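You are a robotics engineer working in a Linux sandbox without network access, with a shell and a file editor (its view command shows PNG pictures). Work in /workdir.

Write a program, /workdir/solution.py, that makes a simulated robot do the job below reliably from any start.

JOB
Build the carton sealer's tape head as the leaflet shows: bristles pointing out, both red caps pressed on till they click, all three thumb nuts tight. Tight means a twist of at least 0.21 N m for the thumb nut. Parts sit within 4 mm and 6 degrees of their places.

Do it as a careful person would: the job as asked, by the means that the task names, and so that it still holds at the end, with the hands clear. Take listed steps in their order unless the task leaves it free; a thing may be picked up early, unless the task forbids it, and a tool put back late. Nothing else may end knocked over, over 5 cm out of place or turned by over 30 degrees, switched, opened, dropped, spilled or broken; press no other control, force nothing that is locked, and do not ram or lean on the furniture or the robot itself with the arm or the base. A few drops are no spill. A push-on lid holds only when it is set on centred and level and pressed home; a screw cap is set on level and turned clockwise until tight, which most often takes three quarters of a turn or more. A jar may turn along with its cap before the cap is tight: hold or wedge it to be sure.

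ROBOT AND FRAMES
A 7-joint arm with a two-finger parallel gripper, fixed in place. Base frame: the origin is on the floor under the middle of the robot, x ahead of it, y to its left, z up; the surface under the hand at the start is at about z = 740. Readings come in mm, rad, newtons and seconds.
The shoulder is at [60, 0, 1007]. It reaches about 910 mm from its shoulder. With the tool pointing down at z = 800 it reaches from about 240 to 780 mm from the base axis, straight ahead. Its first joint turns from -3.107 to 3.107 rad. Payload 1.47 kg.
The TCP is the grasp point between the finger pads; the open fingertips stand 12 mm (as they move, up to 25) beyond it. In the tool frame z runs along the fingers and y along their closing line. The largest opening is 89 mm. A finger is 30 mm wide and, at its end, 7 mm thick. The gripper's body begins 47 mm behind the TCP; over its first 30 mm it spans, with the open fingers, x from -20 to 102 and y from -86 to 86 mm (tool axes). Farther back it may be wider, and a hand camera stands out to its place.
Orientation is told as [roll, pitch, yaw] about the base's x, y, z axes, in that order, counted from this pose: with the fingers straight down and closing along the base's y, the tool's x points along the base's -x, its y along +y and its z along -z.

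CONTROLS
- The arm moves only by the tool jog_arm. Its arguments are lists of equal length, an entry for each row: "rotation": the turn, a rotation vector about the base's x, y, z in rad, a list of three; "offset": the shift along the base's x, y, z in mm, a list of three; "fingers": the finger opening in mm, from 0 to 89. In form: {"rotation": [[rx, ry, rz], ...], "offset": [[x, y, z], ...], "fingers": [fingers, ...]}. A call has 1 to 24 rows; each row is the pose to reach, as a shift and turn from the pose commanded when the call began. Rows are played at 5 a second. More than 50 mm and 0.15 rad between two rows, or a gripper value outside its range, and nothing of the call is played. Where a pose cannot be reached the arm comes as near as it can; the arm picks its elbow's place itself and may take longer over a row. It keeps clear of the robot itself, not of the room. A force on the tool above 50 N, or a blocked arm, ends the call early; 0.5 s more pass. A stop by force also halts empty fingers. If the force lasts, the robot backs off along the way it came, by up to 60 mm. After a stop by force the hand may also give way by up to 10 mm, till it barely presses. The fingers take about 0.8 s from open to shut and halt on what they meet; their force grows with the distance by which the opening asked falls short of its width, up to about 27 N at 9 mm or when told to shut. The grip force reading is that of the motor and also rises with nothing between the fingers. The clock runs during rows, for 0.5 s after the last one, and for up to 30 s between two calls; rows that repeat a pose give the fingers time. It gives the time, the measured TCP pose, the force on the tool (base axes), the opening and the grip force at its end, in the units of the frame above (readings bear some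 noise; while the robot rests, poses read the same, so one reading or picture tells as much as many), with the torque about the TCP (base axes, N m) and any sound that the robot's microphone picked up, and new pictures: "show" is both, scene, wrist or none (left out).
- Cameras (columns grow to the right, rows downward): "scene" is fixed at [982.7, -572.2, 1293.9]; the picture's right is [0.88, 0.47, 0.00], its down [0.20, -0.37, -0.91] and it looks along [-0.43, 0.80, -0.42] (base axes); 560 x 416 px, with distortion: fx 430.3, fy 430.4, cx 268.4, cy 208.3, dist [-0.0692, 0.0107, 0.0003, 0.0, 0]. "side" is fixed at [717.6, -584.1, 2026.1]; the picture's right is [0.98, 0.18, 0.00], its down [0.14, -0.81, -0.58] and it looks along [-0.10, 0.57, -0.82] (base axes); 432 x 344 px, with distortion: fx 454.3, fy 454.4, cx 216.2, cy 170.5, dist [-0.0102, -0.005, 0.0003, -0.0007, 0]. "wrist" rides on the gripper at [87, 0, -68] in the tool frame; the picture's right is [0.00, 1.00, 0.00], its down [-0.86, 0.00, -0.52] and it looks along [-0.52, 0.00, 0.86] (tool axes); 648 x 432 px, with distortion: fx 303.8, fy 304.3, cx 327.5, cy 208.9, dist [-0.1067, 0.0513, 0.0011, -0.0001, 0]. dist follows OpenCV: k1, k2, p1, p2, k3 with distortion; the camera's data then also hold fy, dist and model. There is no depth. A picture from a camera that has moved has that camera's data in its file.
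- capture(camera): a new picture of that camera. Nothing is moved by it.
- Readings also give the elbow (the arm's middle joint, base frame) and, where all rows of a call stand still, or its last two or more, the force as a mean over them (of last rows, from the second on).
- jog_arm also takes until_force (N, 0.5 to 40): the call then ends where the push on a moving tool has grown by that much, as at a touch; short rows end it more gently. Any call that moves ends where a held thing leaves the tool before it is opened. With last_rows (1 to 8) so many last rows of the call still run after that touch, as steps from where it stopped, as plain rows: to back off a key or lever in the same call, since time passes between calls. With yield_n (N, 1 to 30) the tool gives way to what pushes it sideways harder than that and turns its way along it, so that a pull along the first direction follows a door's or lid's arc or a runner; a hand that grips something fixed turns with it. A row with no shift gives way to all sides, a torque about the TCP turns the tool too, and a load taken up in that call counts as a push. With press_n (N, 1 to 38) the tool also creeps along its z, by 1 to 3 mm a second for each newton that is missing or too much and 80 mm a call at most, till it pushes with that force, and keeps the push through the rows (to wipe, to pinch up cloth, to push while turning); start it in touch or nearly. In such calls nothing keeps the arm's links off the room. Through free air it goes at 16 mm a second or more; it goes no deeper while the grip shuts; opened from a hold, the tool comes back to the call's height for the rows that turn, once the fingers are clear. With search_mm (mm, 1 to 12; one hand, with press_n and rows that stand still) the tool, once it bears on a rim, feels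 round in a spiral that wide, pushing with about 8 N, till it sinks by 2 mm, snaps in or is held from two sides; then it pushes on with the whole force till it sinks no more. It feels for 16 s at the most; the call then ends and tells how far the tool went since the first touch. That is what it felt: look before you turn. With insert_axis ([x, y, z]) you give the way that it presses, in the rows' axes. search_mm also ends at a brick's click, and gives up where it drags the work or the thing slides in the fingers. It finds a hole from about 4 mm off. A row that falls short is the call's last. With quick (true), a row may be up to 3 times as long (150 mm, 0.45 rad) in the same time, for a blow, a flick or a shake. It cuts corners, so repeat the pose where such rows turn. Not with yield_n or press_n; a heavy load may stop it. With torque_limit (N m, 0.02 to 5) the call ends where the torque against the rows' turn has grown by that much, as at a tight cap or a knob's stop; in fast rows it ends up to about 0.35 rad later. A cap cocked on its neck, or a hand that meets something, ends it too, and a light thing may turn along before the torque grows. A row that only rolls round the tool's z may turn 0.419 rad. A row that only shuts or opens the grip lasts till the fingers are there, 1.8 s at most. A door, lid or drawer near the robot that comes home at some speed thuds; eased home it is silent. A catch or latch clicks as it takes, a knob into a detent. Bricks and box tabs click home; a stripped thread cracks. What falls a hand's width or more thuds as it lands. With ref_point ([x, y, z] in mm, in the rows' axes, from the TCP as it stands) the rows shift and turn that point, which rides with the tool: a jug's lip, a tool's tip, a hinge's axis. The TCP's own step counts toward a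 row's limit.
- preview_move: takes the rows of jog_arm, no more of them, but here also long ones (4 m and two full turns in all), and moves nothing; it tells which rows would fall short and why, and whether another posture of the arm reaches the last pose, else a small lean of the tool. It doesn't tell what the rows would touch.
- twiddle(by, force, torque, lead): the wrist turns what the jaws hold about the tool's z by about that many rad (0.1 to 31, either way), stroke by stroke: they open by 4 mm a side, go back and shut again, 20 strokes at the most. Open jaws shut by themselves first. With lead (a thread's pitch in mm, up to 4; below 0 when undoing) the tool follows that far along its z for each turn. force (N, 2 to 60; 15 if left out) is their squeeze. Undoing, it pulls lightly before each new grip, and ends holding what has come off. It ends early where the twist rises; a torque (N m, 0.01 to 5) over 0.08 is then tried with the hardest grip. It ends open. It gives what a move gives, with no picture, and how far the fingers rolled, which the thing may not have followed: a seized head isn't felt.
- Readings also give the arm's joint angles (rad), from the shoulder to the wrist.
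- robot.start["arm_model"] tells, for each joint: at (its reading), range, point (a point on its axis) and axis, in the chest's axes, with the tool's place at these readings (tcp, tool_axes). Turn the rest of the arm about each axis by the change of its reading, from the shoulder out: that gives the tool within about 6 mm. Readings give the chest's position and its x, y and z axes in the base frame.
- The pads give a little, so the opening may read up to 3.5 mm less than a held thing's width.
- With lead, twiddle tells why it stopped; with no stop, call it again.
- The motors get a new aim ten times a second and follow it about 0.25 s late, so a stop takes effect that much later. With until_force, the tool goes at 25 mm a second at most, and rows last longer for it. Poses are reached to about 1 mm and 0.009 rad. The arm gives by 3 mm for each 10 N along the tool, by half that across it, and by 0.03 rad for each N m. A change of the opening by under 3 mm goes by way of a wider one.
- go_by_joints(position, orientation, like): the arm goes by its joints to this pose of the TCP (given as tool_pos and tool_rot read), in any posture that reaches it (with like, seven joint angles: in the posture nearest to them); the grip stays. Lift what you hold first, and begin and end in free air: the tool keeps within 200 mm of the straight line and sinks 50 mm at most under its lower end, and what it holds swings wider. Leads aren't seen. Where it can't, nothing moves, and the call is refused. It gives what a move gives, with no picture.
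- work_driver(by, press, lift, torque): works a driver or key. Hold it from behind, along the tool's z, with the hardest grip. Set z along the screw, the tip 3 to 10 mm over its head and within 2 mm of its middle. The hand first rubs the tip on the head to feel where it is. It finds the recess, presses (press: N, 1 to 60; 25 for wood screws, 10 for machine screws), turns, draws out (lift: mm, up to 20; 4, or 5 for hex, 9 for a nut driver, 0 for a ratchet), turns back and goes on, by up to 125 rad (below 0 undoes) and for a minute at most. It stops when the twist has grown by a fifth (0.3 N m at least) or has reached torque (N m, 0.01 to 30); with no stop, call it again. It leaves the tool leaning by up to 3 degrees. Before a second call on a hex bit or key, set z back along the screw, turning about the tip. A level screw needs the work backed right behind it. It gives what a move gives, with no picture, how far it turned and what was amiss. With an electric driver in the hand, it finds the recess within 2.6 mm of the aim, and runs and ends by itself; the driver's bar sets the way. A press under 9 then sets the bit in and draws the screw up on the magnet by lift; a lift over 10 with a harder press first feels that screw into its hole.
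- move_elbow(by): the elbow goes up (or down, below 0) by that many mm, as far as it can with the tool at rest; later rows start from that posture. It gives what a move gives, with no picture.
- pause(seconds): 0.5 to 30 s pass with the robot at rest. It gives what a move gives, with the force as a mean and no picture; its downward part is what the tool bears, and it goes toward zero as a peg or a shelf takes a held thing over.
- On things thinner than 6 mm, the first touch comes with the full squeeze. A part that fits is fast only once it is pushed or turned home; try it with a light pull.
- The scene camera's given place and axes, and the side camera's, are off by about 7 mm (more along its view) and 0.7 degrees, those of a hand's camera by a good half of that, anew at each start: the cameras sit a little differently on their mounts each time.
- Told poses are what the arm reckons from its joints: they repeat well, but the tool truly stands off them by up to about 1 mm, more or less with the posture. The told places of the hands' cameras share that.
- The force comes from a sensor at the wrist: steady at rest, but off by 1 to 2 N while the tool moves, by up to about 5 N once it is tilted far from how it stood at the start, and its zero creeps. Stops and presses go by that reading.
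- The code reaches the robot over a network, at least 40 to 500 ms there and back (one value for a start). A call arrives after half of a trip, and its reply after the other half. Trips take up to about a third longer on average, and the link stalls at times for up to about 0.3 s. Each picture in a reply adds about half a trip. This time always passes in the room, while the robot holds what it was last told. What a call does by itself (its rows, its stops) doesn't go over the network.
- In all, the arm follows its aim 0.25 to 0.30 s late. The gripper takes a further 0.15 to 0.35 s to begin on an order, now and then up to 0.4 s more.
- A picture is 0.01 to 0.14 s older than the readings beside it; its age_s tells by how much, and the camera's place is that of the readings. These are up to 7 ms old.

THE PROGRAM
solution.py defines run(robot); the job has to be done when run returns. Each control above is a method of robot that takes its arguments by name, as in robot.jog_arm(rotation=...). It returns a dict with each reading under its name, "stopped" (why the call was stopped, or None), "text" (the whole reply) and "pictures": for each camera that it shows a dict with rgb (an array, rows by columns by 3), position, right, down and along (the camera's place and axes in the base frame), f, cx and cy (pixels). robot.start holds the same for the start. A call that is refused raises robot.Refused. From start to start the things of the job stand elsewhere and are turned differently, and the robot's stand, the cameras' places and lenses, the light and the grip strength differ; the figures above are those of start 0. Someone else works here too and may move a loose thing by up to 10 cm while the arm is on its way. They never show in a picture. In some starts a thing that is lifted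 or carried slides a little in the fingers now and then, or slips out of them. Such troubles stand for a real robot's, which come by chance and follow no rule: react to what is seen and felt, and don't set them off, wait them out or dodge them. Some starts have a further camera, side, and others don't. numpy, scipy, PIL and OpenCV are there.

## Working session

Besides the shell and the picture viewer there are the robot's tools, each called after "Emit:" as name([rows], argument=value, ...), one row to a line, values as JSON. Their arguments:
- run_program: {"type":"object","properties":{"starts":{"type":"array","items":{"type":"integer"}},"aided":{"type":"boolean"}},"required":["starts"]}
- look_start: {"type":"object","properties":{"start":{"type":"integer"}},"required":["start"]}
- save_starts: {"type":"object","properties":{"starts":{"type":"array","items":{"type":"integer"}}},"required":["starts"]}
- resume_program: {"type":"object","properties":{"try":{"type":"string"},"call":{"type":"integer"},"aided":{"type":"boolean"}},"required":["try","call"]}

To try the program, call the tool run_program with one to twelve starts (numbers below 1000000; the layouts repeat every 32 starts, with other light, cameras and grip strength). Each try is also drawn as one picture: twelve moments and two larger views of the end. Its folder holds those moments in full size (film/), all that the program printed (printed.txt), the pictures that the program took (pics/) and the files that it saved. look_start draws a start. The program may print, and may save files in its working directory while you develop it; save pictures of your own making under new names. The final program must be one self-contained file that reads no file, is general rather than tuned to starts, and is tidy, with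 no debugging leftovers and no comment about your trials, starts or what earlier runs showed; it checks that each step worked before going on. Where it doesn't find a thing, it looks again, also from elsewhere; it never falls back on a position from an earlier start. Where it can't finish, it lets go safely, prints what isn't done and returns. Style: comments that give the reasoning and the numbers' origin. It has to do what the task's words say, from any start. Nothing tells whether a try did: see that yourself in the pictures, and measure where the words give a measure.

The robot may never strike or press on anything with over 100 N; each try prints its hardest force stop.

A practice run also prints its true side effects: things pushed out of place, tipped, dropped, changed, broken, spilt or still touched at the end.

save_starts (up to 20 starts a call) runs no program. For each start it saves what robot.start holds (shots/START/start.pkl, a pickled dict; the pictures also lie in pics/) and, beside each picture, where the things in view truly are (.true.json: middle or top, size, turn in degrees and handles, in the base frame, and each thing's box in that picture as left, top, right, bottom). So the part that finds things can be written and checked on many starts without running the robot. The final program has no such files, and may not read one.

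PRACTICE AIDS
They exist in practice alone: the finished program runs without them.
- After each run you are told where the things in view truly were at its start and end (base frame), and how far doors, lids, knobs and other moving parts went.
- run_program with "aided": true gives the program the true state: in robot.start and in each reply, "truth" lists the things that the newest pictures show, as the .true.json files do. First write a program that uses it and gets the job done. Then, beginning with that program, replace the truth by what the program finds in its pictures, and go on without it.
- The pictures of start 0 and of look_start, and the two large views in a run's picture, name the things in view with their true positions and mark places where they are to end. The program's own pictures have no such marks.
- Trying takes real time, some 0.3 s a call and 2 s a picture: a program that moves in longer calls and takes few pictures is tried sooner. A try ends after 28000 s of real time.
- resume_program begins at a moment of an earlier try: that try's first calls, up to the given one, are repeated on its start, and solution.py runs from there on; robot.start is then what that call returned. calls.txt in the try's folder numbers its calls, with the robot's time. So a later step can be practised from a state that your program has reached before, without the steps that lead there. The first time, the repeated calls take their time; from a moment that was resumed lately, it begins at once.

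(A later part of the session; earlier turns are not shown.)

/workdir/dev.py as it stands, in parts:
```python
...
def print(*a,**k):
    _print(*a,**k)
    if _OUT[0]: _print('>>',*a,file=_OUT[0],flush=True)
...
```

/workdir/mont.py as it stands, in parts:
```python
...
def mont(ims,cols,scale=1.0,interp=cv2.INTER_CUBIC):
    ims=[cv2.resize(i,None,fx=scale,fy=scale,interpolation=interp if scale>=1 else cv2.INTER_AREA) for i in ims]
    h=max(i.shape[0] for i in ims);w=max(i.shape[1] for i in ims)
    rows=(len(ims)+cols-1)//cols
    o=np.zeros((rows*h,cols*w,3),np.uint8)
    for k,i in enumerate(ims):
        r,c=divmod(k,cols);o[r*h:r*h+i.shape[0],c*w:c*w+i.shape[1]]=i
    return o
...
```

Emit:
run_program(starts=[106,107,109,110,111,112,115,119,122,126,128,133])

```text
start 106: the program ran to its end; ended at 1413 s after 359 calls; force stops 0; side effects: none; picture: runs/024_start106/film.png
truly, at the start (base frame, mm): tape head side plate middle [469.0, 78.0, 784.0], turned 89.0 degrees; black spacer middle [462.0, 274.0, 780.0], turned -101.0 degrees; black spacer middle [584.0, 155.0, 771.0], turned 116.0 degrees; black spacer middle [429.0, 391.0, 780.0], turned 151.0 degrees; white guide roller middle [633.0, 28.0, 767.0], turned -4.0 degrees; white guide roller middle [721.0, 302.0, 767.0], turned 67.0 degrees; knurled brass roller middle [311.0, 390.0, 767.0], turned -156.0 degrees; yellow swing arm middle [433.0, -94.0, 775.0], turned -178.0 degrees; orange rubber roller middle [570.0, 257.0, 765.0], turned 178.0 degrees; yellow swing arm middle [571.0, -119.0, 775.0], turned 23.0 degrees; orange rubber roller middle [299.0, 246.0, 765.0], turned 36.0 degrees; black link bar middle [348.0, 84.0, 759.0], turned -97.0 degrees; blue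 tape brush middle [338.0, -201.0, 770.0], turned -125.0 degrees; cover plate middle [548.0, -307.0, 772.0], turned 160.0 degrees; red retaining cap middle [586.0, 340.0, 748.0], turned 107.0 degrees; red retaining cap middle [520.0, 348.0, 748.0], turned -51.0 degrees
truly, at the end (base frame, mm): tape head side plate middle [469.0, 78.0, 784.0], turned 89.0 degrees; black spacer middle [426.0, 188.0, 780.0], turned -63.0 degrees; black spacer middle [423.0, -31.0, 780.0], turned -160.0 degrees; black spacer middle [472.0, 78.0, 780.0], turned 161.0 degrees; white guide roller middle [427.0, 6.0, 782.0], turned 98.0 degrees; white guide roller middle [428.0, 151.0, 782.0], turned -145.0 degrees; knurled brass roller middle [427.0, 78.0, 782.0], turned -157.0 degrees; yellow swing arm middle [495.0, 10.0, 784.0], turned -35.0 degrees; orange rubber roller middle [532.0, -16.0, 782.0], turned 164.0 degrees; yellow swing arm middle [496.0, 146.0, 784.0], turned 35.0 degrees; orange rubber roller middle [533.0, 171.0, 782.0], turned 40.0 degrees; black link bar middle [503.0, 78.0, 760.0], turned -90.0 degrees; blue tape brush middle [530.0, 78.0, 779.0], turned 89.0 degrees; cover plate middle [469.0, 78.0, 827.0], turned 89.0 degrees; red retaining cap middle [532.0, -15.0, 816.0], turned 147.0 degrees; red retaining cap middle [533.0, 171.0, 816.0], turned -68.0 degrees
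thumb nut: stands up to 0.34 N m
thumb nut: stands up to 0.32 N m
thumb nut: stands up to 0.35 N m
The tape head is built: each part was seen on its seat, the caps are pressed on, the nuts are tight.

start 107: the program ran to its end; ended at 1643 s after 406 calls; force stops 0; side effects: none; picture: runs/024_start107/film.png
truly, at the start (base frame, mm): tape head side plate middle [539.0, -10.0, 784.0], turned 10.0 degrees; black spacer middle [521.0, 295.0, 771.0], turned -155.0 degrees; black spacer middle [329.0, 102.0, 771.0], turned 107.0 degrees; black spacer middle [526.0, 350.0, 771.0], turned -128.0 degrees; white guide roller middle [685.0, 228.0, 767.0], turned -33.0 degrees; white guide roller middle [367.0, 55.0, 767.0], turned 80.0 degrees; knurled brass roller middle [319.0, 339.0, 767.0], turned 57.0 degrees; yellow swing arm middle [321.0, -223.0, 775.0], turned 82.0 degrees; orange rubber roller middle [638.0, 412.0, 765.0], turned 35.0 degrees; yellow swing arm middle [642.0, -246.0, 775.0], turned -79.0 degrees; orange rubber roller middle [314.0, 434.0, 765.0], turned 156.0 degrees; black link bar middle [320.0, -45.0, 759.0], turned -96.0 degrees; blue tape brush middle [335.0, -427.0, 770.0], turned 105.0 degrees; cover plate middle [459.0, -291.0, 772.0], turned -95.0 degrees; red retaining cap middle [644.0, 117.0, 748.0], turned 126.0 degrees; red retaining cap middle [629.0, 188.0, 748.0], turned 32.0 degrees
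truly, at the end (base frame, mm): tape head side plate middle [539.0, -10.0, 784.0], turned 10.0 degrees; black spacer middle [640.0, 53.0, 780.0], turned 130.0 degrees; black spacer middle [423.0, 16.0, 780.0], turned 5.0 degrees; black spacer middle [540.0, -13.0, 780.0], turned -95.0 degrees; white guide roller middle [461.0, 19.0, 782.0], turned -36.0 degrees; white guide roller middle [603.0, 43.0, 782.0], turned 135.0 degrees; knurled brass roller middle [532.0, 31.0, 782.0], turned 70.0 degrees; yellow swing arm middle [611.0, -24.0, 784.0], turned -44.0 degrees; orange rubber roller middle [643.0, -56.0, 782.0], turned -106.0 degrees; yellow swing arm middle [477.0, -47.0, 784.0], turned -115.0 degrees; orange rubber roller middle [457.0, -88.0, 782.0], turned 158.0 degrees; black link bar middle [545.0, -44.0, 760.0], turned 10.0 degrees; blue tape brush middle [549.0, -71.0, 779.0], turned 10.0 degrees; cover plate middle [539.0, -10.0, 827.0], turned 10.0 degrees; red retaining cap middle [458.0, -88.0, 816.0], turned -168.0 degrees; red retaining cap middle [643.0, -56.0, 816.0], turned -51.0 degrees
orange roller: stopped in row 19: the held thing left the tool; the commanded pose is now the measured one
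thumb nut: stands up to 0.29 N m
thumb nut: stands up to 0.33 N m
thumb nut: stopped in row 9: the held thing left the tool; the commanded pose is now the measured one
thumb nut: stands up to 0.41 N m
The tape head is built: each part was seen on its seat, the caps are pressed on, the nuts are tight.

start 109: the program ran to its end; ended at 1409 s after 383 calls; force stops 0; side effects: none; picture: runs/024_start109/film.png
truly, at the start (base frame, mm): tape head side plate middle [476.0, 376.0, 784.0], turned -48.0 degrees; black spacer middle [345.0, 496.0, 771.0], turned -79.0 degrees; black spacer middle [447.0, 613.0, 771.0], turned 53.0 degrees; black spacer middle [408.0, 582.0, 771.0], turned -98.0 degrees; white guide roller middle [638.0, 375.0, 767.0], turned -68.0 degrees; white guide roller middle [380.0, 796.0, 767.0], turned 146.0 degrees; knurled brass roller middle [271.0, 319.0, 767.0], turned -129.0 degrees; yellow swing arm middle [582.0, 200.0, 775.0], turned -179.0 degrees; orange rubber roller middle [99.0, 623.0, 765.0], turned -80.0 degrees; yellow swing arm middle [663.0, 68.0, 775.0], turned 145.0 degrees; orange rubber roller middle [274.0, 631.0, 765.0], turned 51.0 degrees; black link bar middle [385.0, 249.0, 759.0], turned -24.0 degrees; blue tape brush middle [807.0, 30.0, 770.0], turned -45.0 degrees; cover plate middle [903.0, 203.0, 771.0], turned 115.0 degrees; red retaining cap middle [343.0, 616.0, 748.0], turned -72.0 degrees; red retaining cap middle [331.0, 378.0, 748.0], turned 171.0 degrees
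truly, at the end (base frame, mm): tape head side plate middle [476.0, 376.0, 784.0], turned -48.0 degrees; black spacer middle [435.0, 487.0, 780.0], turned -27.0 degrees; black spacer middle [474.0, 374.0, 780.0], turned 127.0 degrees; black spacer middle [583.0, 325.0, 780.0], turned -169.0 degrees; white guide roller middle [458.0, 457.0, 782.0], turned 8.0 degrees; white guide roller middle [555.0, 350.0, 782.0], turned 68.0 degrees; knurled brass roller middle [506.0, 404.0, 782.0], turned -97.0 degrees; yellow swing arm middle [411.0, 408.0, 784.0], turned -172.0 degrees; orange rubber roller middle [494.0, 263.0, 782.0], turned -60.0 degrees; yellow swing arm middle [503.0, 308.0, 784.0], turned -101.0 degrees; orange rubber roller middle [366.0, 402.0, 782.0], turned 2.0 degrees; black link bar middle [451.0, 353.0, 760.0], turned 133.0 degrees; blue tape brush middle [431.0, 334.0, 779.0], turned -47.0 degrees; cover plate middle [475.0, 375.0, 827.0], turned -48.0 degrees; red retaining cap middle [494.0, 263.0, 816.0], turned 179.0 degrees; red retaining cap middle [366.0, 402.0, 816.0], turned 65.0 degrees
thumb nut: stands up to 0.30 N m
thumb nut: stands up to 0.28 N m
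thumb nut: stands up to 0.30 N m
The tape head is built: each part was seen on its seat, the caps are pressed on, the nuts are tight.

start 110: the program ran to its end; ended at 1414 s after 354 calls; force stops 0; side effects: none; picture: runs/024_start110/film.png
truly, at the start (base frame, mm): tape head side plate middle [634.0, 185.0, 784.0], turned 142.0 degrees; black spacer middle [433.0, 409.0, 771.0], turned -161.0 degrees; black spacer middle [105.0, 450.0, 771.0], turned 64.0 degrees; black spacer middle [436.0, 53.0, 771.0], turned -55.0 degrees; white guide roller middle [283.0, 239.0, 767.0], turned -93.0 degrees; white guide roller middle [550.0, 394.0, 767.0], turned -129.0 degrees; knurled brass roller middle [192.0, 412.0, 776.0], turned -129.0 degrees; yellow swing arm middle [664.0, -127.0, 775.0], turned -119.0 degrees; orange rubber roller middle [462.0, 652.0, 765.0], turned 138.0 degrees; yellow swing arm middle [614.0, -7.0, 775.0], turned -26.0 degrees; orange rubber roller middle [339.0, 178.0, 765.0], turned -22.0 degrees; black link bar middle [492.0, 115.0, 759.0], turned -80.0 degrees; blue tape brush middle [749.0, -58.0, 770.0], turned 164.0 degrees; cover plate middle [913.0, 23.0, 771.0], turned -7.0 degrees; red retaining cap middle [181.0, 503.0, 748.0], turned -117.0 degrees; red retaining cap middle [419.0, 532.0, 748.0], turned 141.0 degrees
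truly, at the end (base frame, mm): tape head side plate middle [634.0, 185.0, 784.0], turned 142.0 degrees; black spacer middle [520.0, 217.0, 780.0], turned 161.0 degrees; black spacer middle [637.0, 187.0, 780.0], turned 27.0 degrees; black spacer middle [694.0, 82.0, 780.0], turned -100.0 degrees; white guide roller middle [552.0, 196.0, 782.0], turned -74.0 degrees; white guide roller middle [666.0, 108.0, 782.0], turned 112.0 degrees; knurled brass roller middle [609.0, 152.0, 782.0], turned -81.0 degrees; yellow swing arm middle [597.0, 247.0, 784.0], turned 87.0 degrees; orange rubber roller middle [600.0, 292.0, 782.0], turned -177.0 degrees; yellow swing arm middle [704.0, 164.0, 784.0], turned 17.0 degrees; orange rubber roller middle [747.0, 178.0, 782.0], turned -85.0 degrees; black link bar middle [655.0, 212.0, 760.0], turned -38.0 degrees; blue tape brush middle [672.0, 233.0, 779.0], turned 143.0 degrees; cover plate middle [633.0, 185.0, 827.0], turned 142.0 degrees; red retaining cap middle [599.0, 292.0, 816.0], turned -120.0 degrees; red retaining cap middle [747.0, 177.0, 816.0], turned 25.0 degrees
thumb nut: stands up to 0.26 N m
thumb nut: stands up to 0.28 N m
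thumb nut: stands up to 0.28 N m
The tape head is built: each part was seen on its seat, the caps are pressed on, the nuts are tight.

start 111: the program ran to its end; ended at 1639 s after 477 calls; force stops 0; side effects: none; picture: runs/024_start111/film.png
truly, at the start (base frame, mm): tape head side plate middle [548.0, -129.0, 784.0], turned -90.0 degrees; black spacer middle [533.0, 233.0, 771.0], turned 70.0 degrees; black spacer middle [548.0, 175.0, 771.0], turned 126.0 degrees; black spacer middle [324.0, 230.0, 771.0], turned -109.0 degrees; white guide roller middle [374.0, -20.0, 767.0], turned 115.0 degrees; white guide roller middle [759.0, 214.0, 767.0], turned -36.0 degrees; knurled brass roller middle [604.0, 60.0, 767.0], turned -158.0 degrees; yellow swing arm middle [343.0, -383.0, 775.0], turned -89.0 degrees; orange rubber roller middle [315.0, 153.0, 765.0], turned -47.0 degrees; yellow swing arm middle [448.0, -156.0, 775.0], turned 90.0 degrees; orange rubber roller middle [568.0, 342.0, 765.0], turned -102.0 degrees; black link bar middle [326.0, -119.0, 759.0], turned -90.0 degrees; blue tape brush middle [401.0, -553.0, 770.0], turned -70.0 degrees; cover plate middle [524.0, -399.0, 772.0], turned -21.0 degrees; red retaining cap middle [344.0, 316.0, 748.0], turned -38.0 degrees; red retaining cap middle [606.0, 181.0, 748.0], turned 152.0 degrees
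truly, at the end (base frame, mm): tape head side plate middle [548.0, -129.0, 784.0], turned -90.0 degrees; black spacer middle [593.0, -239.0, 780.0], turned -85.0 degrees; black spacer middle [593.0, -19.0, 780.0], turned 119.0 degrees; black spacer middle [545.0, -128.0, 780.0], turned -150.0 degrees; white guide roller middle [589.0, -57.0, 782.0], turned -172.0 degrees; white guide roller middle [590.0, -200.0, 782.0], turned -118.0 degrees; knurled brass roller middle [589.0, -129.0, 782.0], turned -133.0 degrees; yellow swing arm middle [522.0, -197.0, 784.0], turned -145.0 degrees; orange rubber roller middle [485.0, -35.0, 782.0], turned -113.0 degrees; yellow swing arm middle [522.0, -61.0, 784.0], turned 145.0 degrees; orange rubber roller middle [485.0, -222.0, 782.0], turned -63.0 degrees; black link bar middle [514.0, -128.0, 760.0], turned -90.0 degrees; blue tape brush middle [487.0, -129.0, 779.0], turned -89.0 degrees; cover plate middle [549.0, -129.0, 827.0], turned -90.0 degrees; red retaining cap middle [485.0, -222.0, 816.0], turned -159.0 degrees; red retaining cap middle [485.0, -35.0, 816.0], turned 128.0 degrees
thumb nut: stopped in row 9: the held thing left the tool; the commanded pose is now the measured one
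thumb nut: stands up to 0.30 N m
thumb nut: it slipped out of the fingers
thumb nut: stands up to 0.42 N m
thumb nut: stopped in row 19: the held thing left the tool; the commanded pose is now the measured one
thumb nut: none is in sight
thumb nut: it has slid too far in the fingers
thumb nut: stands up to 0.36 N m
The tape head is built: each part was seen on its seat, the caps are pressed on, the nuts are tight.

start 112: the program ran to its end; ended at 1539 s after 432 calls; force stops 0; side effects: none; picture: runs/024_start112/film.png
truly, at the start (base frame, mm): tape head side plate middle [569.0, 289.0, 784.0], turned 146.0 degrees; black spacer middle [112.0, 693.0, 771.0], turned -99.0 degrees; black spacer middle [344.0, 140.0, 771.0], turned -176.0 degrees; black spacer middle [393.0, 676.0, 771.0], turned 81.0 degrees; white guide roller middle [150.0, 627.0, 751.0], turned -135.0 degrees; white guide roller middle [340.0, 716.0, 767.0], turned -134.0 degrees; knurled brass roller middle [180.0, 691.0, 767.0], turned -78.0 degrees; yellow swing arm middle [445.0, 81.0, 775.0], turned 142.0 degrees; orange rubber roller middle [229.0, 345.0, 758.0], turned -33.0 degrees; yellow swing arm middle [415.0, 257.0, 775.0], turned -28.0 degrees; orange rubber roller middle [427.0, 611.0, 765.0], turned 172.0 degrees; black link bar middle [342.0, 222.0, 759.0], turned -45.0 degrees; blue tape brush middle [488.0, 166.0, 770.0], turned -156.0 degrees; cover plate middle [758.0, 34.0, 769.0], turned -43.0 degrees; red retaining cap middle [265.0, 637.0, 748.0], turned -130.0 degrees; red retaining cap middle [403.0, 416.0, 748.0], turned -104.0 degrees
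truly, at the end (base frame, mm): tape head side plate middle [569.0, 289.0, 784.0], turned 146.0 degrees; black spacer middle [572.0, 292.0, 780.0], turned -75.0 degrees; black spacer middle [635.0, 190.0, 780.0], turned 101.0 degrees; black spacer middle [454.0, 314.0, 780.0], turned 146.0 degrees; white guide roller middle [486.0, 295.0, 782.0], turned -130.0 degrees; white guide roller middle [606.0, 214.0, 782.0], turned 118.0 degrees; knurled brass roller middle [546.0, 254.0, 782.0], turned -55.0 degrees; yellow swing arm middle [528.0, 349.0, 784.0], turned 91.0 degrees; orange rubber roller middle [527.0, 394.0, 782.0], turned 56.0 degrees; yellow swing arm middle [640.0, 272.0, 784.0], turned 20.0 degrees; orange rubber roller middle [682.0, 288.0, 782.0], turned 106.0 degrees; black link bar middle [589.0, 317.0, 760.0], turned -34.0 degrees; blue tape brush middle [604.0, 340.0, 779.0], turned 145.0 degrees; cover plate middle [569.0, 289.0, 827.0], turned 146.0 degrees; red retaining cap middle [527.0, 394.0, 816.0], turned -148.0 degrees; red retaining cap middle [683.0, 288.0, 816.0], turned 110.0 degrees
orange roller: it slipped out of the fingers
black spacer: stopped in row 13: the held thing left the tool; the commanded pose is now the measured one
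thumb nut: stands up to 0.30 N m
thumb nut: stands up to 0.33 N m
thumb nut: stands up to 0.29 N m
The tape head is built: each part was seen on its seat, the caps are pressed on, the nuts are tight.

start 115: the program ran to its end; ended at 1402 s after 368 calls; force stops 0; side effects: none; picture: runs/024_start115/film.png
truly, at the start (base frame, mm): tape head side plate middle [476.0, 26.0, 784.0], turned -91.0 degrees; black spacer middle [579.0, 81.0, 771.0], turned 134.0 degrees; black spacer middle [596.0, 407.0, 771.0], turned 71.0 degrees; black spacer middle [430.0, 542.0, 771.0], turned -133.0 degrees; white guide roller middle [271.0, 240.0, 767.0], turned -138.0 degrees; white guide roller middle [268.0, 354.0, 767.0], turned 75.0 degrees; knurled brass roller middle [414.0, 191.0, 776.0], turned 46.0 degrees; yellow swing arm middle [272.0, -262.0, 775.0], turned 75.0 degrees; orange rubber roller middle [543.0, 493.0, 765.0], turned -19.0 degrees; yellow swing arm middle [435.0, -254.0, 775.0], turned -106.0 degrees; orange rubber roller middle [538.0, 267.0, 765.0], turned -41.0 degrees; black link bar middle [283.0, -29.0, 759.0], turned -87.0 degrees; blue tape brush middle [339.0, -167.0, 770.0], turned 76.0 degrees; cover plate middle [580.0, -291.0, 770.0], turned 99.0 degrees; red retaining cap middle [272.0, 412.0, 748.0], turned 74.0 degrees; red retaining cap middle [264.0, 284.0, 748.0], turned -118.0 degrees
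truly, at the end (base frame, mm): tape head side plate middle [475.0, 26.0, 784.0], turned -91.0 degrees; black spacer middle [522.0, 135.0, 780.0], turned -174.0 degrees; black spacer middle [517.0, -84.0, 780.0], turned -83.0 degrees; black spacer middle [472.0, 27.0, 780.0], turned 173.0 degrees; white guide roller middle [518.0, 97.0, 782.0], turned -100.0 degrees; white guide roller middle [515.0, -46.0, 782.0], turned -66.0 degrees; knurled brass roller middle [517.0, 25.0, 782.0], turned -41.0 degrees; yellow swing arm middle [447.0, -40.0, 784.0], turned -147.0 degrees; orange rubber roller middle [415.0, 122.0, 782.0], turned -75.0 degrees; yellow swing arm middle [451.0, 95.0, 784.0], turned 143.0 degrees; orange rubber roller middle [409.0, -65.0, 782.0], turned 46.0 degrees; black link bar middle [441.0, 28.0, 760.0], turned 88.0 degrees; blue tape brush middle [414.0, 28.0, 779.0], turned -91.0 degrees; cover plate middle [475.0, 27.0, 827.0], turned -91.0 degrees; red retaining cap middle [409.0, -64.0, 816.0], turned -60.0 degrees; red retaining cap middle [415.0, 122.0, 816.0], turned -169.0 degrees
orange roller: the fingers shut to 0 mm, not 36
thumb nut: stands up to 0.27 N m
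thumb nut: stands up to 0.24 N m
thumb nut: stands up to 0.25 N m
The tape head is built: each part was seen on its seat, the caps are pressed on, the nuts are tight.

start 119: the program ran to its end; ended at 1386 s after 367 calls; force stops 0; side effects: none; picture: runs/024_start119/film.png
truly, at the start (base frame, mm): tape head side plate middle [391.0, 364.0, 784.0], turned -49.0 degrees; black spacer middle [274.0, 617.0, 771.0], turned 8.0 degrees; black spacer middle [215.0, 338.0, 771.0], turned 123.0 degrees; black spacer middle [239.0, 746.0, 771.0], turned -63.0 degrees; white guide roller middle [175.0, 715.0, 767.0], turned 108.0 degrees; white guide roller middle [6.0, 614.0, 767.0], turned -116.0 degrees; knurled brass roller middle [483.0, 445.0, 767.0], turned -66.0 degrees; yellow swing arm middle [586.0, 88.0, 775.0], turned -34.0 degrees; orange rubber roller middle [99.0, 390.0, 765.0], turned 51.0 degrees; yellow swing arm middle [609.0, 284.0, 775.0], turned 168.0 degrees; orange rubber roller middle [380.0, 751.0, 765.0], turned -54.0 degrees; black link bar middle [300.0, 266.0, 759.0], turned -52.0 degrees; blue tape brush middle [448.0, 100.0, 770.0], turned 43.0 degrees; cover plate middle [817.0, 165.0, 769.0], turned -163.0 degrees; red retaining cap middle [221.0, 705.0, 748.0], turned -138.0 degrees; red retaining cap middle [158.0, 343.0, 748.0], turned 175.0 degrees
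truly, at the end (base frame, mm): tape head side plate middle [391.0, 364.0, 784.0], turned -49.0 degrees; black spacer middle [496.0, 310.0, 780.0], turned -132.0 degrees; black spacer middle [352.0, 476.0, 780.0], turned 161.0 degrees; black spacer middle [388.0, 361.0, 780.0], turned -17.0 degrees; white guide roller middle [375.0, 445.0, 782.0], turned 127.0 degrees; white guide roller middle [469.0, 337.0, 782.0], turned 98.0 degrees; knurled brass roller middle [422.0, 391.0, 782.0], turned -21.0 degrees; yellow swing arm middle [416.0, 295.0, 784.0], turned -103.0 degrees; orange rubber roller middle [282.0, 393.0, 782.0], turned -18.0 degrees; yellow swing arm middle [326.0, 398.0, 784.0], turned -174.0 degrees; orange rubber roller middle [406.0, 251.0, 782.0], turned 5.0 degrees; black link bar middle [366.0, 342.0, 760.0], turned 131.0 degrees; blue tape brush middle [344.0, 324.0, 779.0], turned -50.0 degrees; cover plate middle [390.0, 363.0, 827.0], turned -49.0 degrees; red retaining cap middle [406.0, 251.0, 816.0], turned -103.0 degrees; red retaining cap middle [282.0, 393.0, 816.0], turned 116.0 degrees
thumb nut: stands up to 0.28 N m
thumb nut: stands up to 0.33 N m
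thumb nut: stands up to 0.31 N m
The tape head is built: each part was seen on its seat, the caps are pressed on, the nuts are tight.

start 122: the program ran to its end; ended at 1461 s after 376 calls; force stops 0; side effects: none; picture: runs/024_start122/film.png
truly, at the start (base frame, mm): tape head side plate middle [527.0, -129.0, 784.0], turned 51.0 degrees; black spacer middle [566.0, 340.0, 771.0], turned -148.0 degrees; black spacer middle [601.0, 298.0, 771.0], turned 97.0 degrees; black spacer middle [448.0, 251.0, 780.0], turned -98.0 degrees; white guide roller middle [521.0, 93.0, 767.0], turned -156.0 degrees; white guide roller middle [333.0, 352.0, 767.0], turned 163.0 degrees; knurled brass roller middle [308.0, 83.0, 767.0], turned 175.0 degrees; yellow swing arm middle [379.0, -488.0, 775.0], turned 172.0 degrees; orange rubber roller middle [659.0, 134.0, 765.0], turned 62.0 degrees; yellow swing arm middle [295.0, -107.0, 775.0], turned 79.0 degrees; orange rubber roller middle [534.0, 126.0, 758.0], turned -85.0 degrees; black link bar middle [355.0, -100.0, 759.0], turned -90.0 degrees; blue tape brush middle [675.0, -416.0, 770.0], turned -47.0 degrees; cover plate middle [552.0, -420.0, 772.0], turned -92.0 degrees; red retaining cap middle [548.0, 44.0, 748.0], turned 58.0 degrees; red retaining cap middle [567.0, 97.0, 748.0], turned 102.0 degrees
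truly, at the end (base frame, mm): tape head side plate middle [527.0, -129.0, 784.0], turned 51.0 degrees; black spacer middle [529.0, -131.0, 780.0], turned 148.0 degrees; black spacer middle [562.0, -15.0, 780.0], turned 53.0 degrees; black spacer middle [423.0, -186.0, 780.0], turned -158.0 degrees; white guide roller middle [449.0, -158.0, 782.0], turned 170.0 degrees; white guide roller middle [541.0, -47.0, 782.0], turned 165.0 degrees; knurled brass roller middle [495.0, -102.0, 782.0], turned 113.0 degrees; yellow swing arm middle [591.0, -93.0, 784.0], turned -4.0 degrees; orange rubber roller middle [515.0, -241.0, 782.0], turned -84.0 degrees; yellow swing arm middle [504.0, -198.0, 784.0], turned -75.0 degrees; orange rubber roller middle [635.0, -96.0, 782.0], turned 46.0 degrees; black link bar middle [553.0, -150.0, 760.0], turned -130.0 degrees; blue tape brush middle [575.0, -168.0, 779.0], turned 51.0 degrees; cover plate middle [526.0, -128.0, 827.0], turned 51.0 degrees; red retaining cap middle [515.0, -241.0, 816.0], turned -50.0 degrees; red retaining cap middle [635.0, -96.0, 816.0], turned 111.0 degrees
orange roller: the fingers met something on their way to it
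thumb nut: stands up to 0.40 N m
thumb nut: stands up to 0.26 N m
thumb nut: stands up to 0.26 N m
The tape head is built: each part was seen on its seat, the caps are pressed on, the nuts are tight.

start 126: the program ran to its end; ended at 1389 s after 344 calls; force stops 0; side effects: none; picture: runs/024_start126/film.png
truly, at the start (base frame, mm): tape head side plate middle [579.0, -61.0, 784.0], turned -102.0 degrees; black spacer middle [332.0, 185.0, 771.0], turned 73.0 degrees; black spacer middle [553.0, 307.0, 771.0], turned -18.0 degrees; black spacer middle [554.0, 378.0, 771.0], turned 52.0 degrees; white guide roller middle [672.0, 248.0, 767.0], turned -130.0 degrees; white guide roller middle [305.0, 337.0, 767.0], turned -60.0 degrees; knurled brass roller middle [318.0, 120.0, 767.0], turned 132.0 degrees; yellow swing arm middle [338.0, -249.0, 775.0], turned -87.0 degrees; orange rubber roller middle [603.0, 177.0, 765.0], turned -88.0 degrees; yellow swing arm middle [450.0, -260.0, 775.0], turned 13.0 degrees; orange rubber roller middle [612.0, 260.0, 765.0], turned -8.0 degrees; black link bar middle [314.0, -50.0, 759.0], turned -90.0 degrees; blue tape brush middle [333.0, -435.0, 770.0], turned 109.0 degrees; cover plate middle [526.0, -453.0, 773.0], turned 3.0 degrees; red retaining cap middle [723.0, 206.0, 748.0], turned 173.0 degrees; red retaining cap middle [546.0, 224.0, 748.0], turned 22.0 degrees
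truly, at the end (base frame, mm): tape head side plate middle [579.0, -61.0, 784.0], turned -102.0 degrees; black spacer middle [600.0, -177.0, 780.0], turned -70.0 degrees; black spacer middle [645.0, 37.0, 780.0], turned 14.0 degrees; black spacer middle [575.0, -60.0, 780.0], turned 112.0 degrees; white guide roller middle [634.0, 1.0, 782.0], turned -77.0 degrees; white guide roller middle [605.0, -139.0, 782.0], turned 171.0 degrees; knurled brass roller middle [619.0, -69.0, 782.0], turned 84.0 degrees; yellow swing arm middle [539.0, -122.0, 784.0], turned -157.0 degrees; orange rubber roller middle [536.0, 43.0, 782.0], turned -161.0 degrees; yellow swing arm middle [567.0, 11.0, 784.0], turned 133.0 degrees; orange rubber roller middle [498.0, -140.0, 782.0], turned 9.0 degrees; black link bar middle [546.0, -54.0, 760.0], turned 79.0 degrees; blue tape brush middle [519.0, -49.0, 779.0], turned -103.0 degrees; cover plate middle [578.0, -60.0, 827.0], turned -102.0 degrees; red retaining cap middle [498.0, -140.0, 816.0], turned 33.0 degrees; red retaining cap middle [536.0, 44.0, 816.0], turned -12.0 degrees
thumb nut: stands up to 0.40 N m
thumb nut: stands up to 0.32 N m
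thumb nut: stands up to 0.37 N m
The tape head is built: each part was seen on its seat, the caps are pressed on, the nuts are tight.

start 128: the program ran to its end; ended at 1311 s after 356 calls; force stops 0; side effects: none; picture: runs/024_start128/film.png
truly, at the start (base frame, mm): tape head side plate middle [521.0, 367.0, 784.0], turned 122.0 degrees; black spacer middle [152.0, 401.0, 771.0], turned 37.0 degrees; black spacer middle [407.0, 606.0, 771.0], turned 15.0 degrees; black spacer middle [338.0, 695.0, 771.0], turned -86.0 degrees; white guide roller middle [423.0, 278.0, 767.0], turned -31.0 degrees; white guide roller middle [315.0, 453.0, 767.0], turned -122.0 degrees; knurled brass roller middle [105.0, 615.0, 767.0], turned -18.0 degrees; yellow swing arm middle [666.0, 257.0, 775.0], turned 51.0 degrees; orange rubber roller middle [14.0, 520.0, 765.0], turned 96.0 degrees; yellow swing arm middle [491.0, 132.0, 775.0], turned 101.0 degrees; orange rubber roller middle [352.0, 487.0, 765.0], turned 138.0 degrees; black link bar middle [350.0, 235.0, 759.0], turned -24.0 degrees; blue tape brush middle [571.0, -19.0, 770.0], turned 23.0 degrees; cover plate middle [857.0, 131.0, 766.0], turned 65.0 degrees; red retaining cap middle [431.0, 513.0, 748.0], turned 3.0 degrees; red retaining cap middle [209.0, 687.0, 748.0], turned -25.0 degrees
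truly, at the end (base frame, mm): tape head side plate middle [521.0, 366.0, 784.0], turned 122.0 degrees; black spacer middle [425.0, 437.0, 780.0], turned 99.0 degrees; black spacer middle [541.0, 249.0, 780.0], turned 58.0 degrees; black spacer middle [524.0, 369.0, 780.0], turned -161.0 degrees; white guide roller middle [448.0, 406.0, 782.0], turned -127.0 degrees; white guide roller middle [523.0, 283.0, 782.0], turned -61.0 degrees; knurled brass roller middle [486.0, 345.0, 782.0], turned -20.0 degrees; yellow swing arm middle [579.0, 324.0, 784.0], turned -2.0 degrees; orange rubber roller middle [523.0, 480.0, 782.0], turned 92.0 degrees; yellow swing arm middle [506.0, 438.0, 784.0], turned 68.0 degrees; orange rubber roller middle [624.0, 322.0, 782.0], turned 64.0 degrees; black link bar middle [548.0, 385.0, 760.0], turned 122.0 degrees; blue tape brush middle [573.0, 399.0, 779.0], turned 122.0 degrees; cover plate middle [521.0, 367.0, 827.0], turned 122.0 degrees; red retaining cap middle [624.0, 322.0, 816.0], turned -81.0 degrees; red retaining cap middle [523.0, 480.0, 816.0], turned -102.0 degrees
thumb nut: stands up to 0.37 N m
thumb nut: stands up to 0.37 N m
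thumb nut: stands up to 0.30 N m
The tape head is built: each part was seen on its seat, the caps are pressed on, the nuts are tight.

start 133: the program ran to its end; ended at 1438 s after 414 calls; force stops 0; side effects: none; picture: runs/024_start133/film.png
truly, at the start (base frame, mm): tape head side plate middle [582.0, 215.0, 784.0], turned -50.0 degrees; black spacer middle [433.0, 549.0, 771.0], turned 177.0 degrees; black spacer middle [707.0, 251.0, 771.0], turned -16.0 degrees; black spacer middle [541.0, 603.0, 771.0], turned -112.0 degrees; white guide roller middle [436.0, 202.0, 767.0], turned -168.0 degrees; white guide roller middle [238.0, 272.0, 767.0], turned 108.0 degrees; knurled brass roller middle [480.0, 172.0, 767.0], turned 127.0 degrees; yellow swing arm middle [635.0, -13.0, 775.0], turned -160.0 degrees; orange rubber roller middle [254.0, 518.0, 765.0], turned -65.0 degrees; yellow swing arm middle [799.0, -74.0, 775.0], turned 148.0 degrees; orange rubber roller middle [452.0, 362.0, 758.0], turned 134.0 degrees; black link bar middle [492.0, 69.0, 759.0], turned -50.0 degrees; blue tape brush middle [743.0, 95.0, 770.0], turned 70.0 degrees; cover plate middle [955.0, 29.0, 768.0], turned 96.0 degrees; red retaining cap middle [227.0, 602.0, 748.0], turned 41.0 degrees; red retaining cap middle [314.0, 498.0, 748.0], turned 48.0 degrees
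truly, at the end (base frame, mm): tape head side plate middle [582.0, 215.0, 784.0], turned -50.0 degrees; black spacer middle [687.0, 160.0, 780.0], turned 15.0 degrees; black spacer middle [545.0, 328.0, 780.0], turned 57.0 degrees; black spacer middle [578.0, 213.0, 780.0], turned -111.0 degrees; white guide roller middle [567.0, 297.0, 782.0], turned -91.0 degrees; white guide roller middle [660.0, 187.0, 782.0], turned 54.0 degrees; knurled brass roller middle [613.0, 242.0, 782.0], turned -172.0 degrees; yellow swing arm middle [518.0, 250.0, 784.0], turned -174.0 degrees; orange rubber roller middle [595.0, 102.0, 782.0], turned -78.0 degrees; yellow swing arm middle [606.0, 146.0, 784.0], turned -104.0 degrees; orange rubber roller middle [473.0, 246.0, 782.0], turned -94.0 degrees; black link bar middle [556.0, 193.0, 760.0], turned 131.0 degrees; blue tape brush middle [535.0, 176.0, 779.0], turned -49.0 degrees; cover plate middle [582.0, 216.0, 827.0], turned -50.0 degrees; red retaining cap middle [595.0, 102.0, 816.0], turned -52.0 degrees; red retaining cap middle [473.0, 245.0, 816.0], turned -15.0 degrees
red cap: the fingers shut to 0 mm, not 18
white roller: the fingers cannot get at it
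thumb nut: stands up to 0.40 N m
thumb nut: stands up to 0.38 N m
thumb nut: stands up to 0.33 N m
The tape head is built: each part was seen on its seat, the caps are pressed on, the nuts are tight.
```

```bash
cd /workdir && cmp solution.py runs/024_solution.py && echo same && ls -d runs/024_start* && ls runs/024_start106 runs/024_start106/film && ls runs/024_start106/pics | tail -8 && cat mont.py
```

```text
same
runs/024_start106
runs/024_start107
runs/024_start109
runs/024_start110
runs/024_start111
runs/024_start112
runs/024_start115
runs/024_start119
runs/024_start122
runs/024_start126
runs/024_start128
runs/024_start133
runs/024_start106:
calls.txt
film
film.png
pics
printed.txt
solution.py

runs/024_start106/film:
00_0s.png
01_23s.png
02_85s.png
03_145s.png
04_195s.png
05_281s.png
06_362s.png
07_530s.png
08_675s.png
09_877s.png
10_1298s.png
11_1413s.png
385_wrist.json
385_wrist.png
389_wrist.json
389_wrist.png
391_wrist.json
391_wrist.png
406_wrist.json
406_wrist.png
import sys,cv2,numpy as np
def mont(ims,cols,scale=1.0,interp=cv2.INTER_CUBIC):
    ims=[cv2.resize(i,None,fx=scale,fy=scale,interpolation=interp if scale>=1 else cv2.INTER_AREA) for i in ims]
    h=max(i.shape[0] for i in ims);w=max(i.shape[1] for i in ims)
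    rows=(len(ims)+cols-1)//cols
    o=np.zeros((rows*h,cols*w,3),np.uint8)
    for k,i in enumerate(ims):
        r,c=divmod(k,cols);o[r*h:r*h+i.shape[0],c*w:c*w+i.shape[1]]=i
    return o
if __name__=='__main__':
    out,cols,scale=sys.argv[1],int(sys.argv[2]),float(sys.argv[3])
    cv2.imwrite(out,mont([cv2.imread(f) for f in sys.argv[4:]],cols,scale))
```

```bash
cd /workdir && for d in runs/024_start*/; do echo "== $d"; grep -iE "nut|built|click" $d/printed.txt | tail -12; done
```

```text
== runs/024_start106/
thumb nut: stands up to 0.34 N m
thumb nut: stands up to 0.32 N m
thumb nut: stands up to 0.35 N m
The tape head is built: each part was seen on its seat, the caps are pressed on, the nuts are tight.
== runs/024_start107/
thumb nut: stands up to 0.29 N m
thumb nut: stands up to 0.33 N m
thumb nut: stopped in row 9: the held thing left the tool; the commanded pose is now the measured one
thumb nut: stands up to 0.41 N m
The tape head is built: each part was seen on its seat, the caps are pressed on, the nuts are tight.
== runs/024_start109/
thumb nut: stands up to 0.30 N m
thumb nut: stands up to 0.28 N m
thumb nut: stands up to 0.30 N m
The tape head is built: each part was seen on its seat, the caps are pressed on, the nuts are tight.
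== runs/024_start110/
thumb nut: stands up to 0.26 N m
thumb nut: stands up to 0.28 N m
thumb nut: stands up to 0.28 N m
The tape head is built: each part was seen on its seat, the caps are pressed on, the nuts are tight.
== runs/024_start111/
thumb nut: stopped in row 9: the held thing left the tool; the commanded pose is now the measured one
thumb nut: stands up to 0.30 N m
thumb nut: it slipped out of the fingers
thumb nut: stands up to 0.42 N m
thumb nut: stopped in row 19: the held thing left the tool; the commanded pose is now the measured one
thumb nut: none is in sight
thumb nut: it has slid too far in the fingers
thumb nut: stands up to 0.36 N m
The tape head is built: each part was seen on its seat, the caps are pressed on, the nuts are tight.
== runs/024_start112/
thumb nut: stands up to 0.30 N m
thumb nut: stands up to 0.33 N m
thumb nut: stands up to 0.29 N m
The tape head is built: each part was seen on its seat, the caps are pressed on, the nuts are tight.
== runs/024_start115/
thumb nut: stands up to 0.27 N m
thumb nut: stands up to 0.24 N m
thumb nut: stands up to 0.25 N m
The tape head is built: each part was seen on its seat, the caps are pressed on, the nuts are tight.
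== runs/024_start119/
thumb nut: stands up to 0.28 N m
thumb nut: stands up to 0.33 N m
thumb nut: stands up to 0.31 N m
The tape head is built: each part was seen on its seat, the caps are pressed on, the nuts are tight.
== runs/024_start122/
thumb nut: stands up to 0.40 N m
thumb nut: stands up to 0.26 N m
thumb nut: stands up to 0.26 N m
The tape head is built: each part was seen on its seat, the caps are pressed on, the nuts are tight.
== runs/024_start126/
thumb nut: stands up to 0.40 N m
thumb nut: stands up to 0.32 N m
thumb nut: stands up to 0.37 N m
The tape head is built: each part was seen on its seat, the caps are pressed on, the nuts are tight.
== runs/024_start128/
thumb nut: stands up to 0.37 N m
thumb nut: stands up to 0.37 N m
thumb nut: stands up to 0.30 N m
The tape head is built: each part was seen on its seat, the caps are pressed on, the nuts are tight.
== runs/024_start133/
thumb nut: stands up to 0.40 N m
thumb nut: stands up to 0.38 N m
thumb nut: stands up to 0.33 N m
The tape head is built: each part was seen on its seat, the caps are pressed on, the nuts are tight.
```

```bash
cd /workdir && python3 - <<'E'
import glob,cv2
from mont import mont
ims=[]
for d in sorted(glob.glob('runs/024_start*/')):
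    f=sorted(glob.glob(d+'pics/*_wrist.png'))[-1]
    i=cv2.imread(f); cv2.putText(i,d.split('start')[1][:-1]+' '+f.split('/')[-1],(8,24),0,0.7,(0,255,255),2)
    ims.append(i)
    print(d,f,cv2.imread(d+'film.png').shape, len(open(d+'calls.txt').readlines()))
cv2.imwrite('/tmp/w1.png',mont(ims[:6],3))
cv2.imwrite('/tmp/w2.png',mont(ims[6:],3))
E
```

```text
runs/024_start106/ runs/024_start106/pics/406_wrist.png (1000, 1280, 3) 359
runs/024_start107/ runs/024_start107/pics/455_wrist.png (1000, 1280, 3) 406
runs/024_start109/ runs/024_start109/pics/433_wrist.png (1000, 1280, 3) 383
runs/024_start110/ runs/024_start110/pics/400_wrist.png (1000, 1280, 3) 354
runs/024_start111/ runs/024_start111/pics/526_wrist.png (1000, 1280, 3) 477
runs/024_start112/ runs/024_start112/pics/481_wrist.png (1000, 1280, 3) 432
runs/024_start115/ runs/024_start115/pics/414_wrist.png (1000, 1280, 3) 368
runs/024_start119/ runs/024_start119/pics/414_wrist.png (1000, 1280, 3) 367
runs/024_start122/ runs/024_start122/pics/424_wrist.png (1000, 1280, 3) 376
runs/024_start126/ runs/024_start126/pics/392_wrist.png (1000, 1280, 3) 344
runs/024_start128/ runs/024_start128/pics/403_wrist.png (1000, 1280, 3) 356
runs/024_start133/ runs/024_start133/pics/465_wrist.png (1000, 1280, 3) 414
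```

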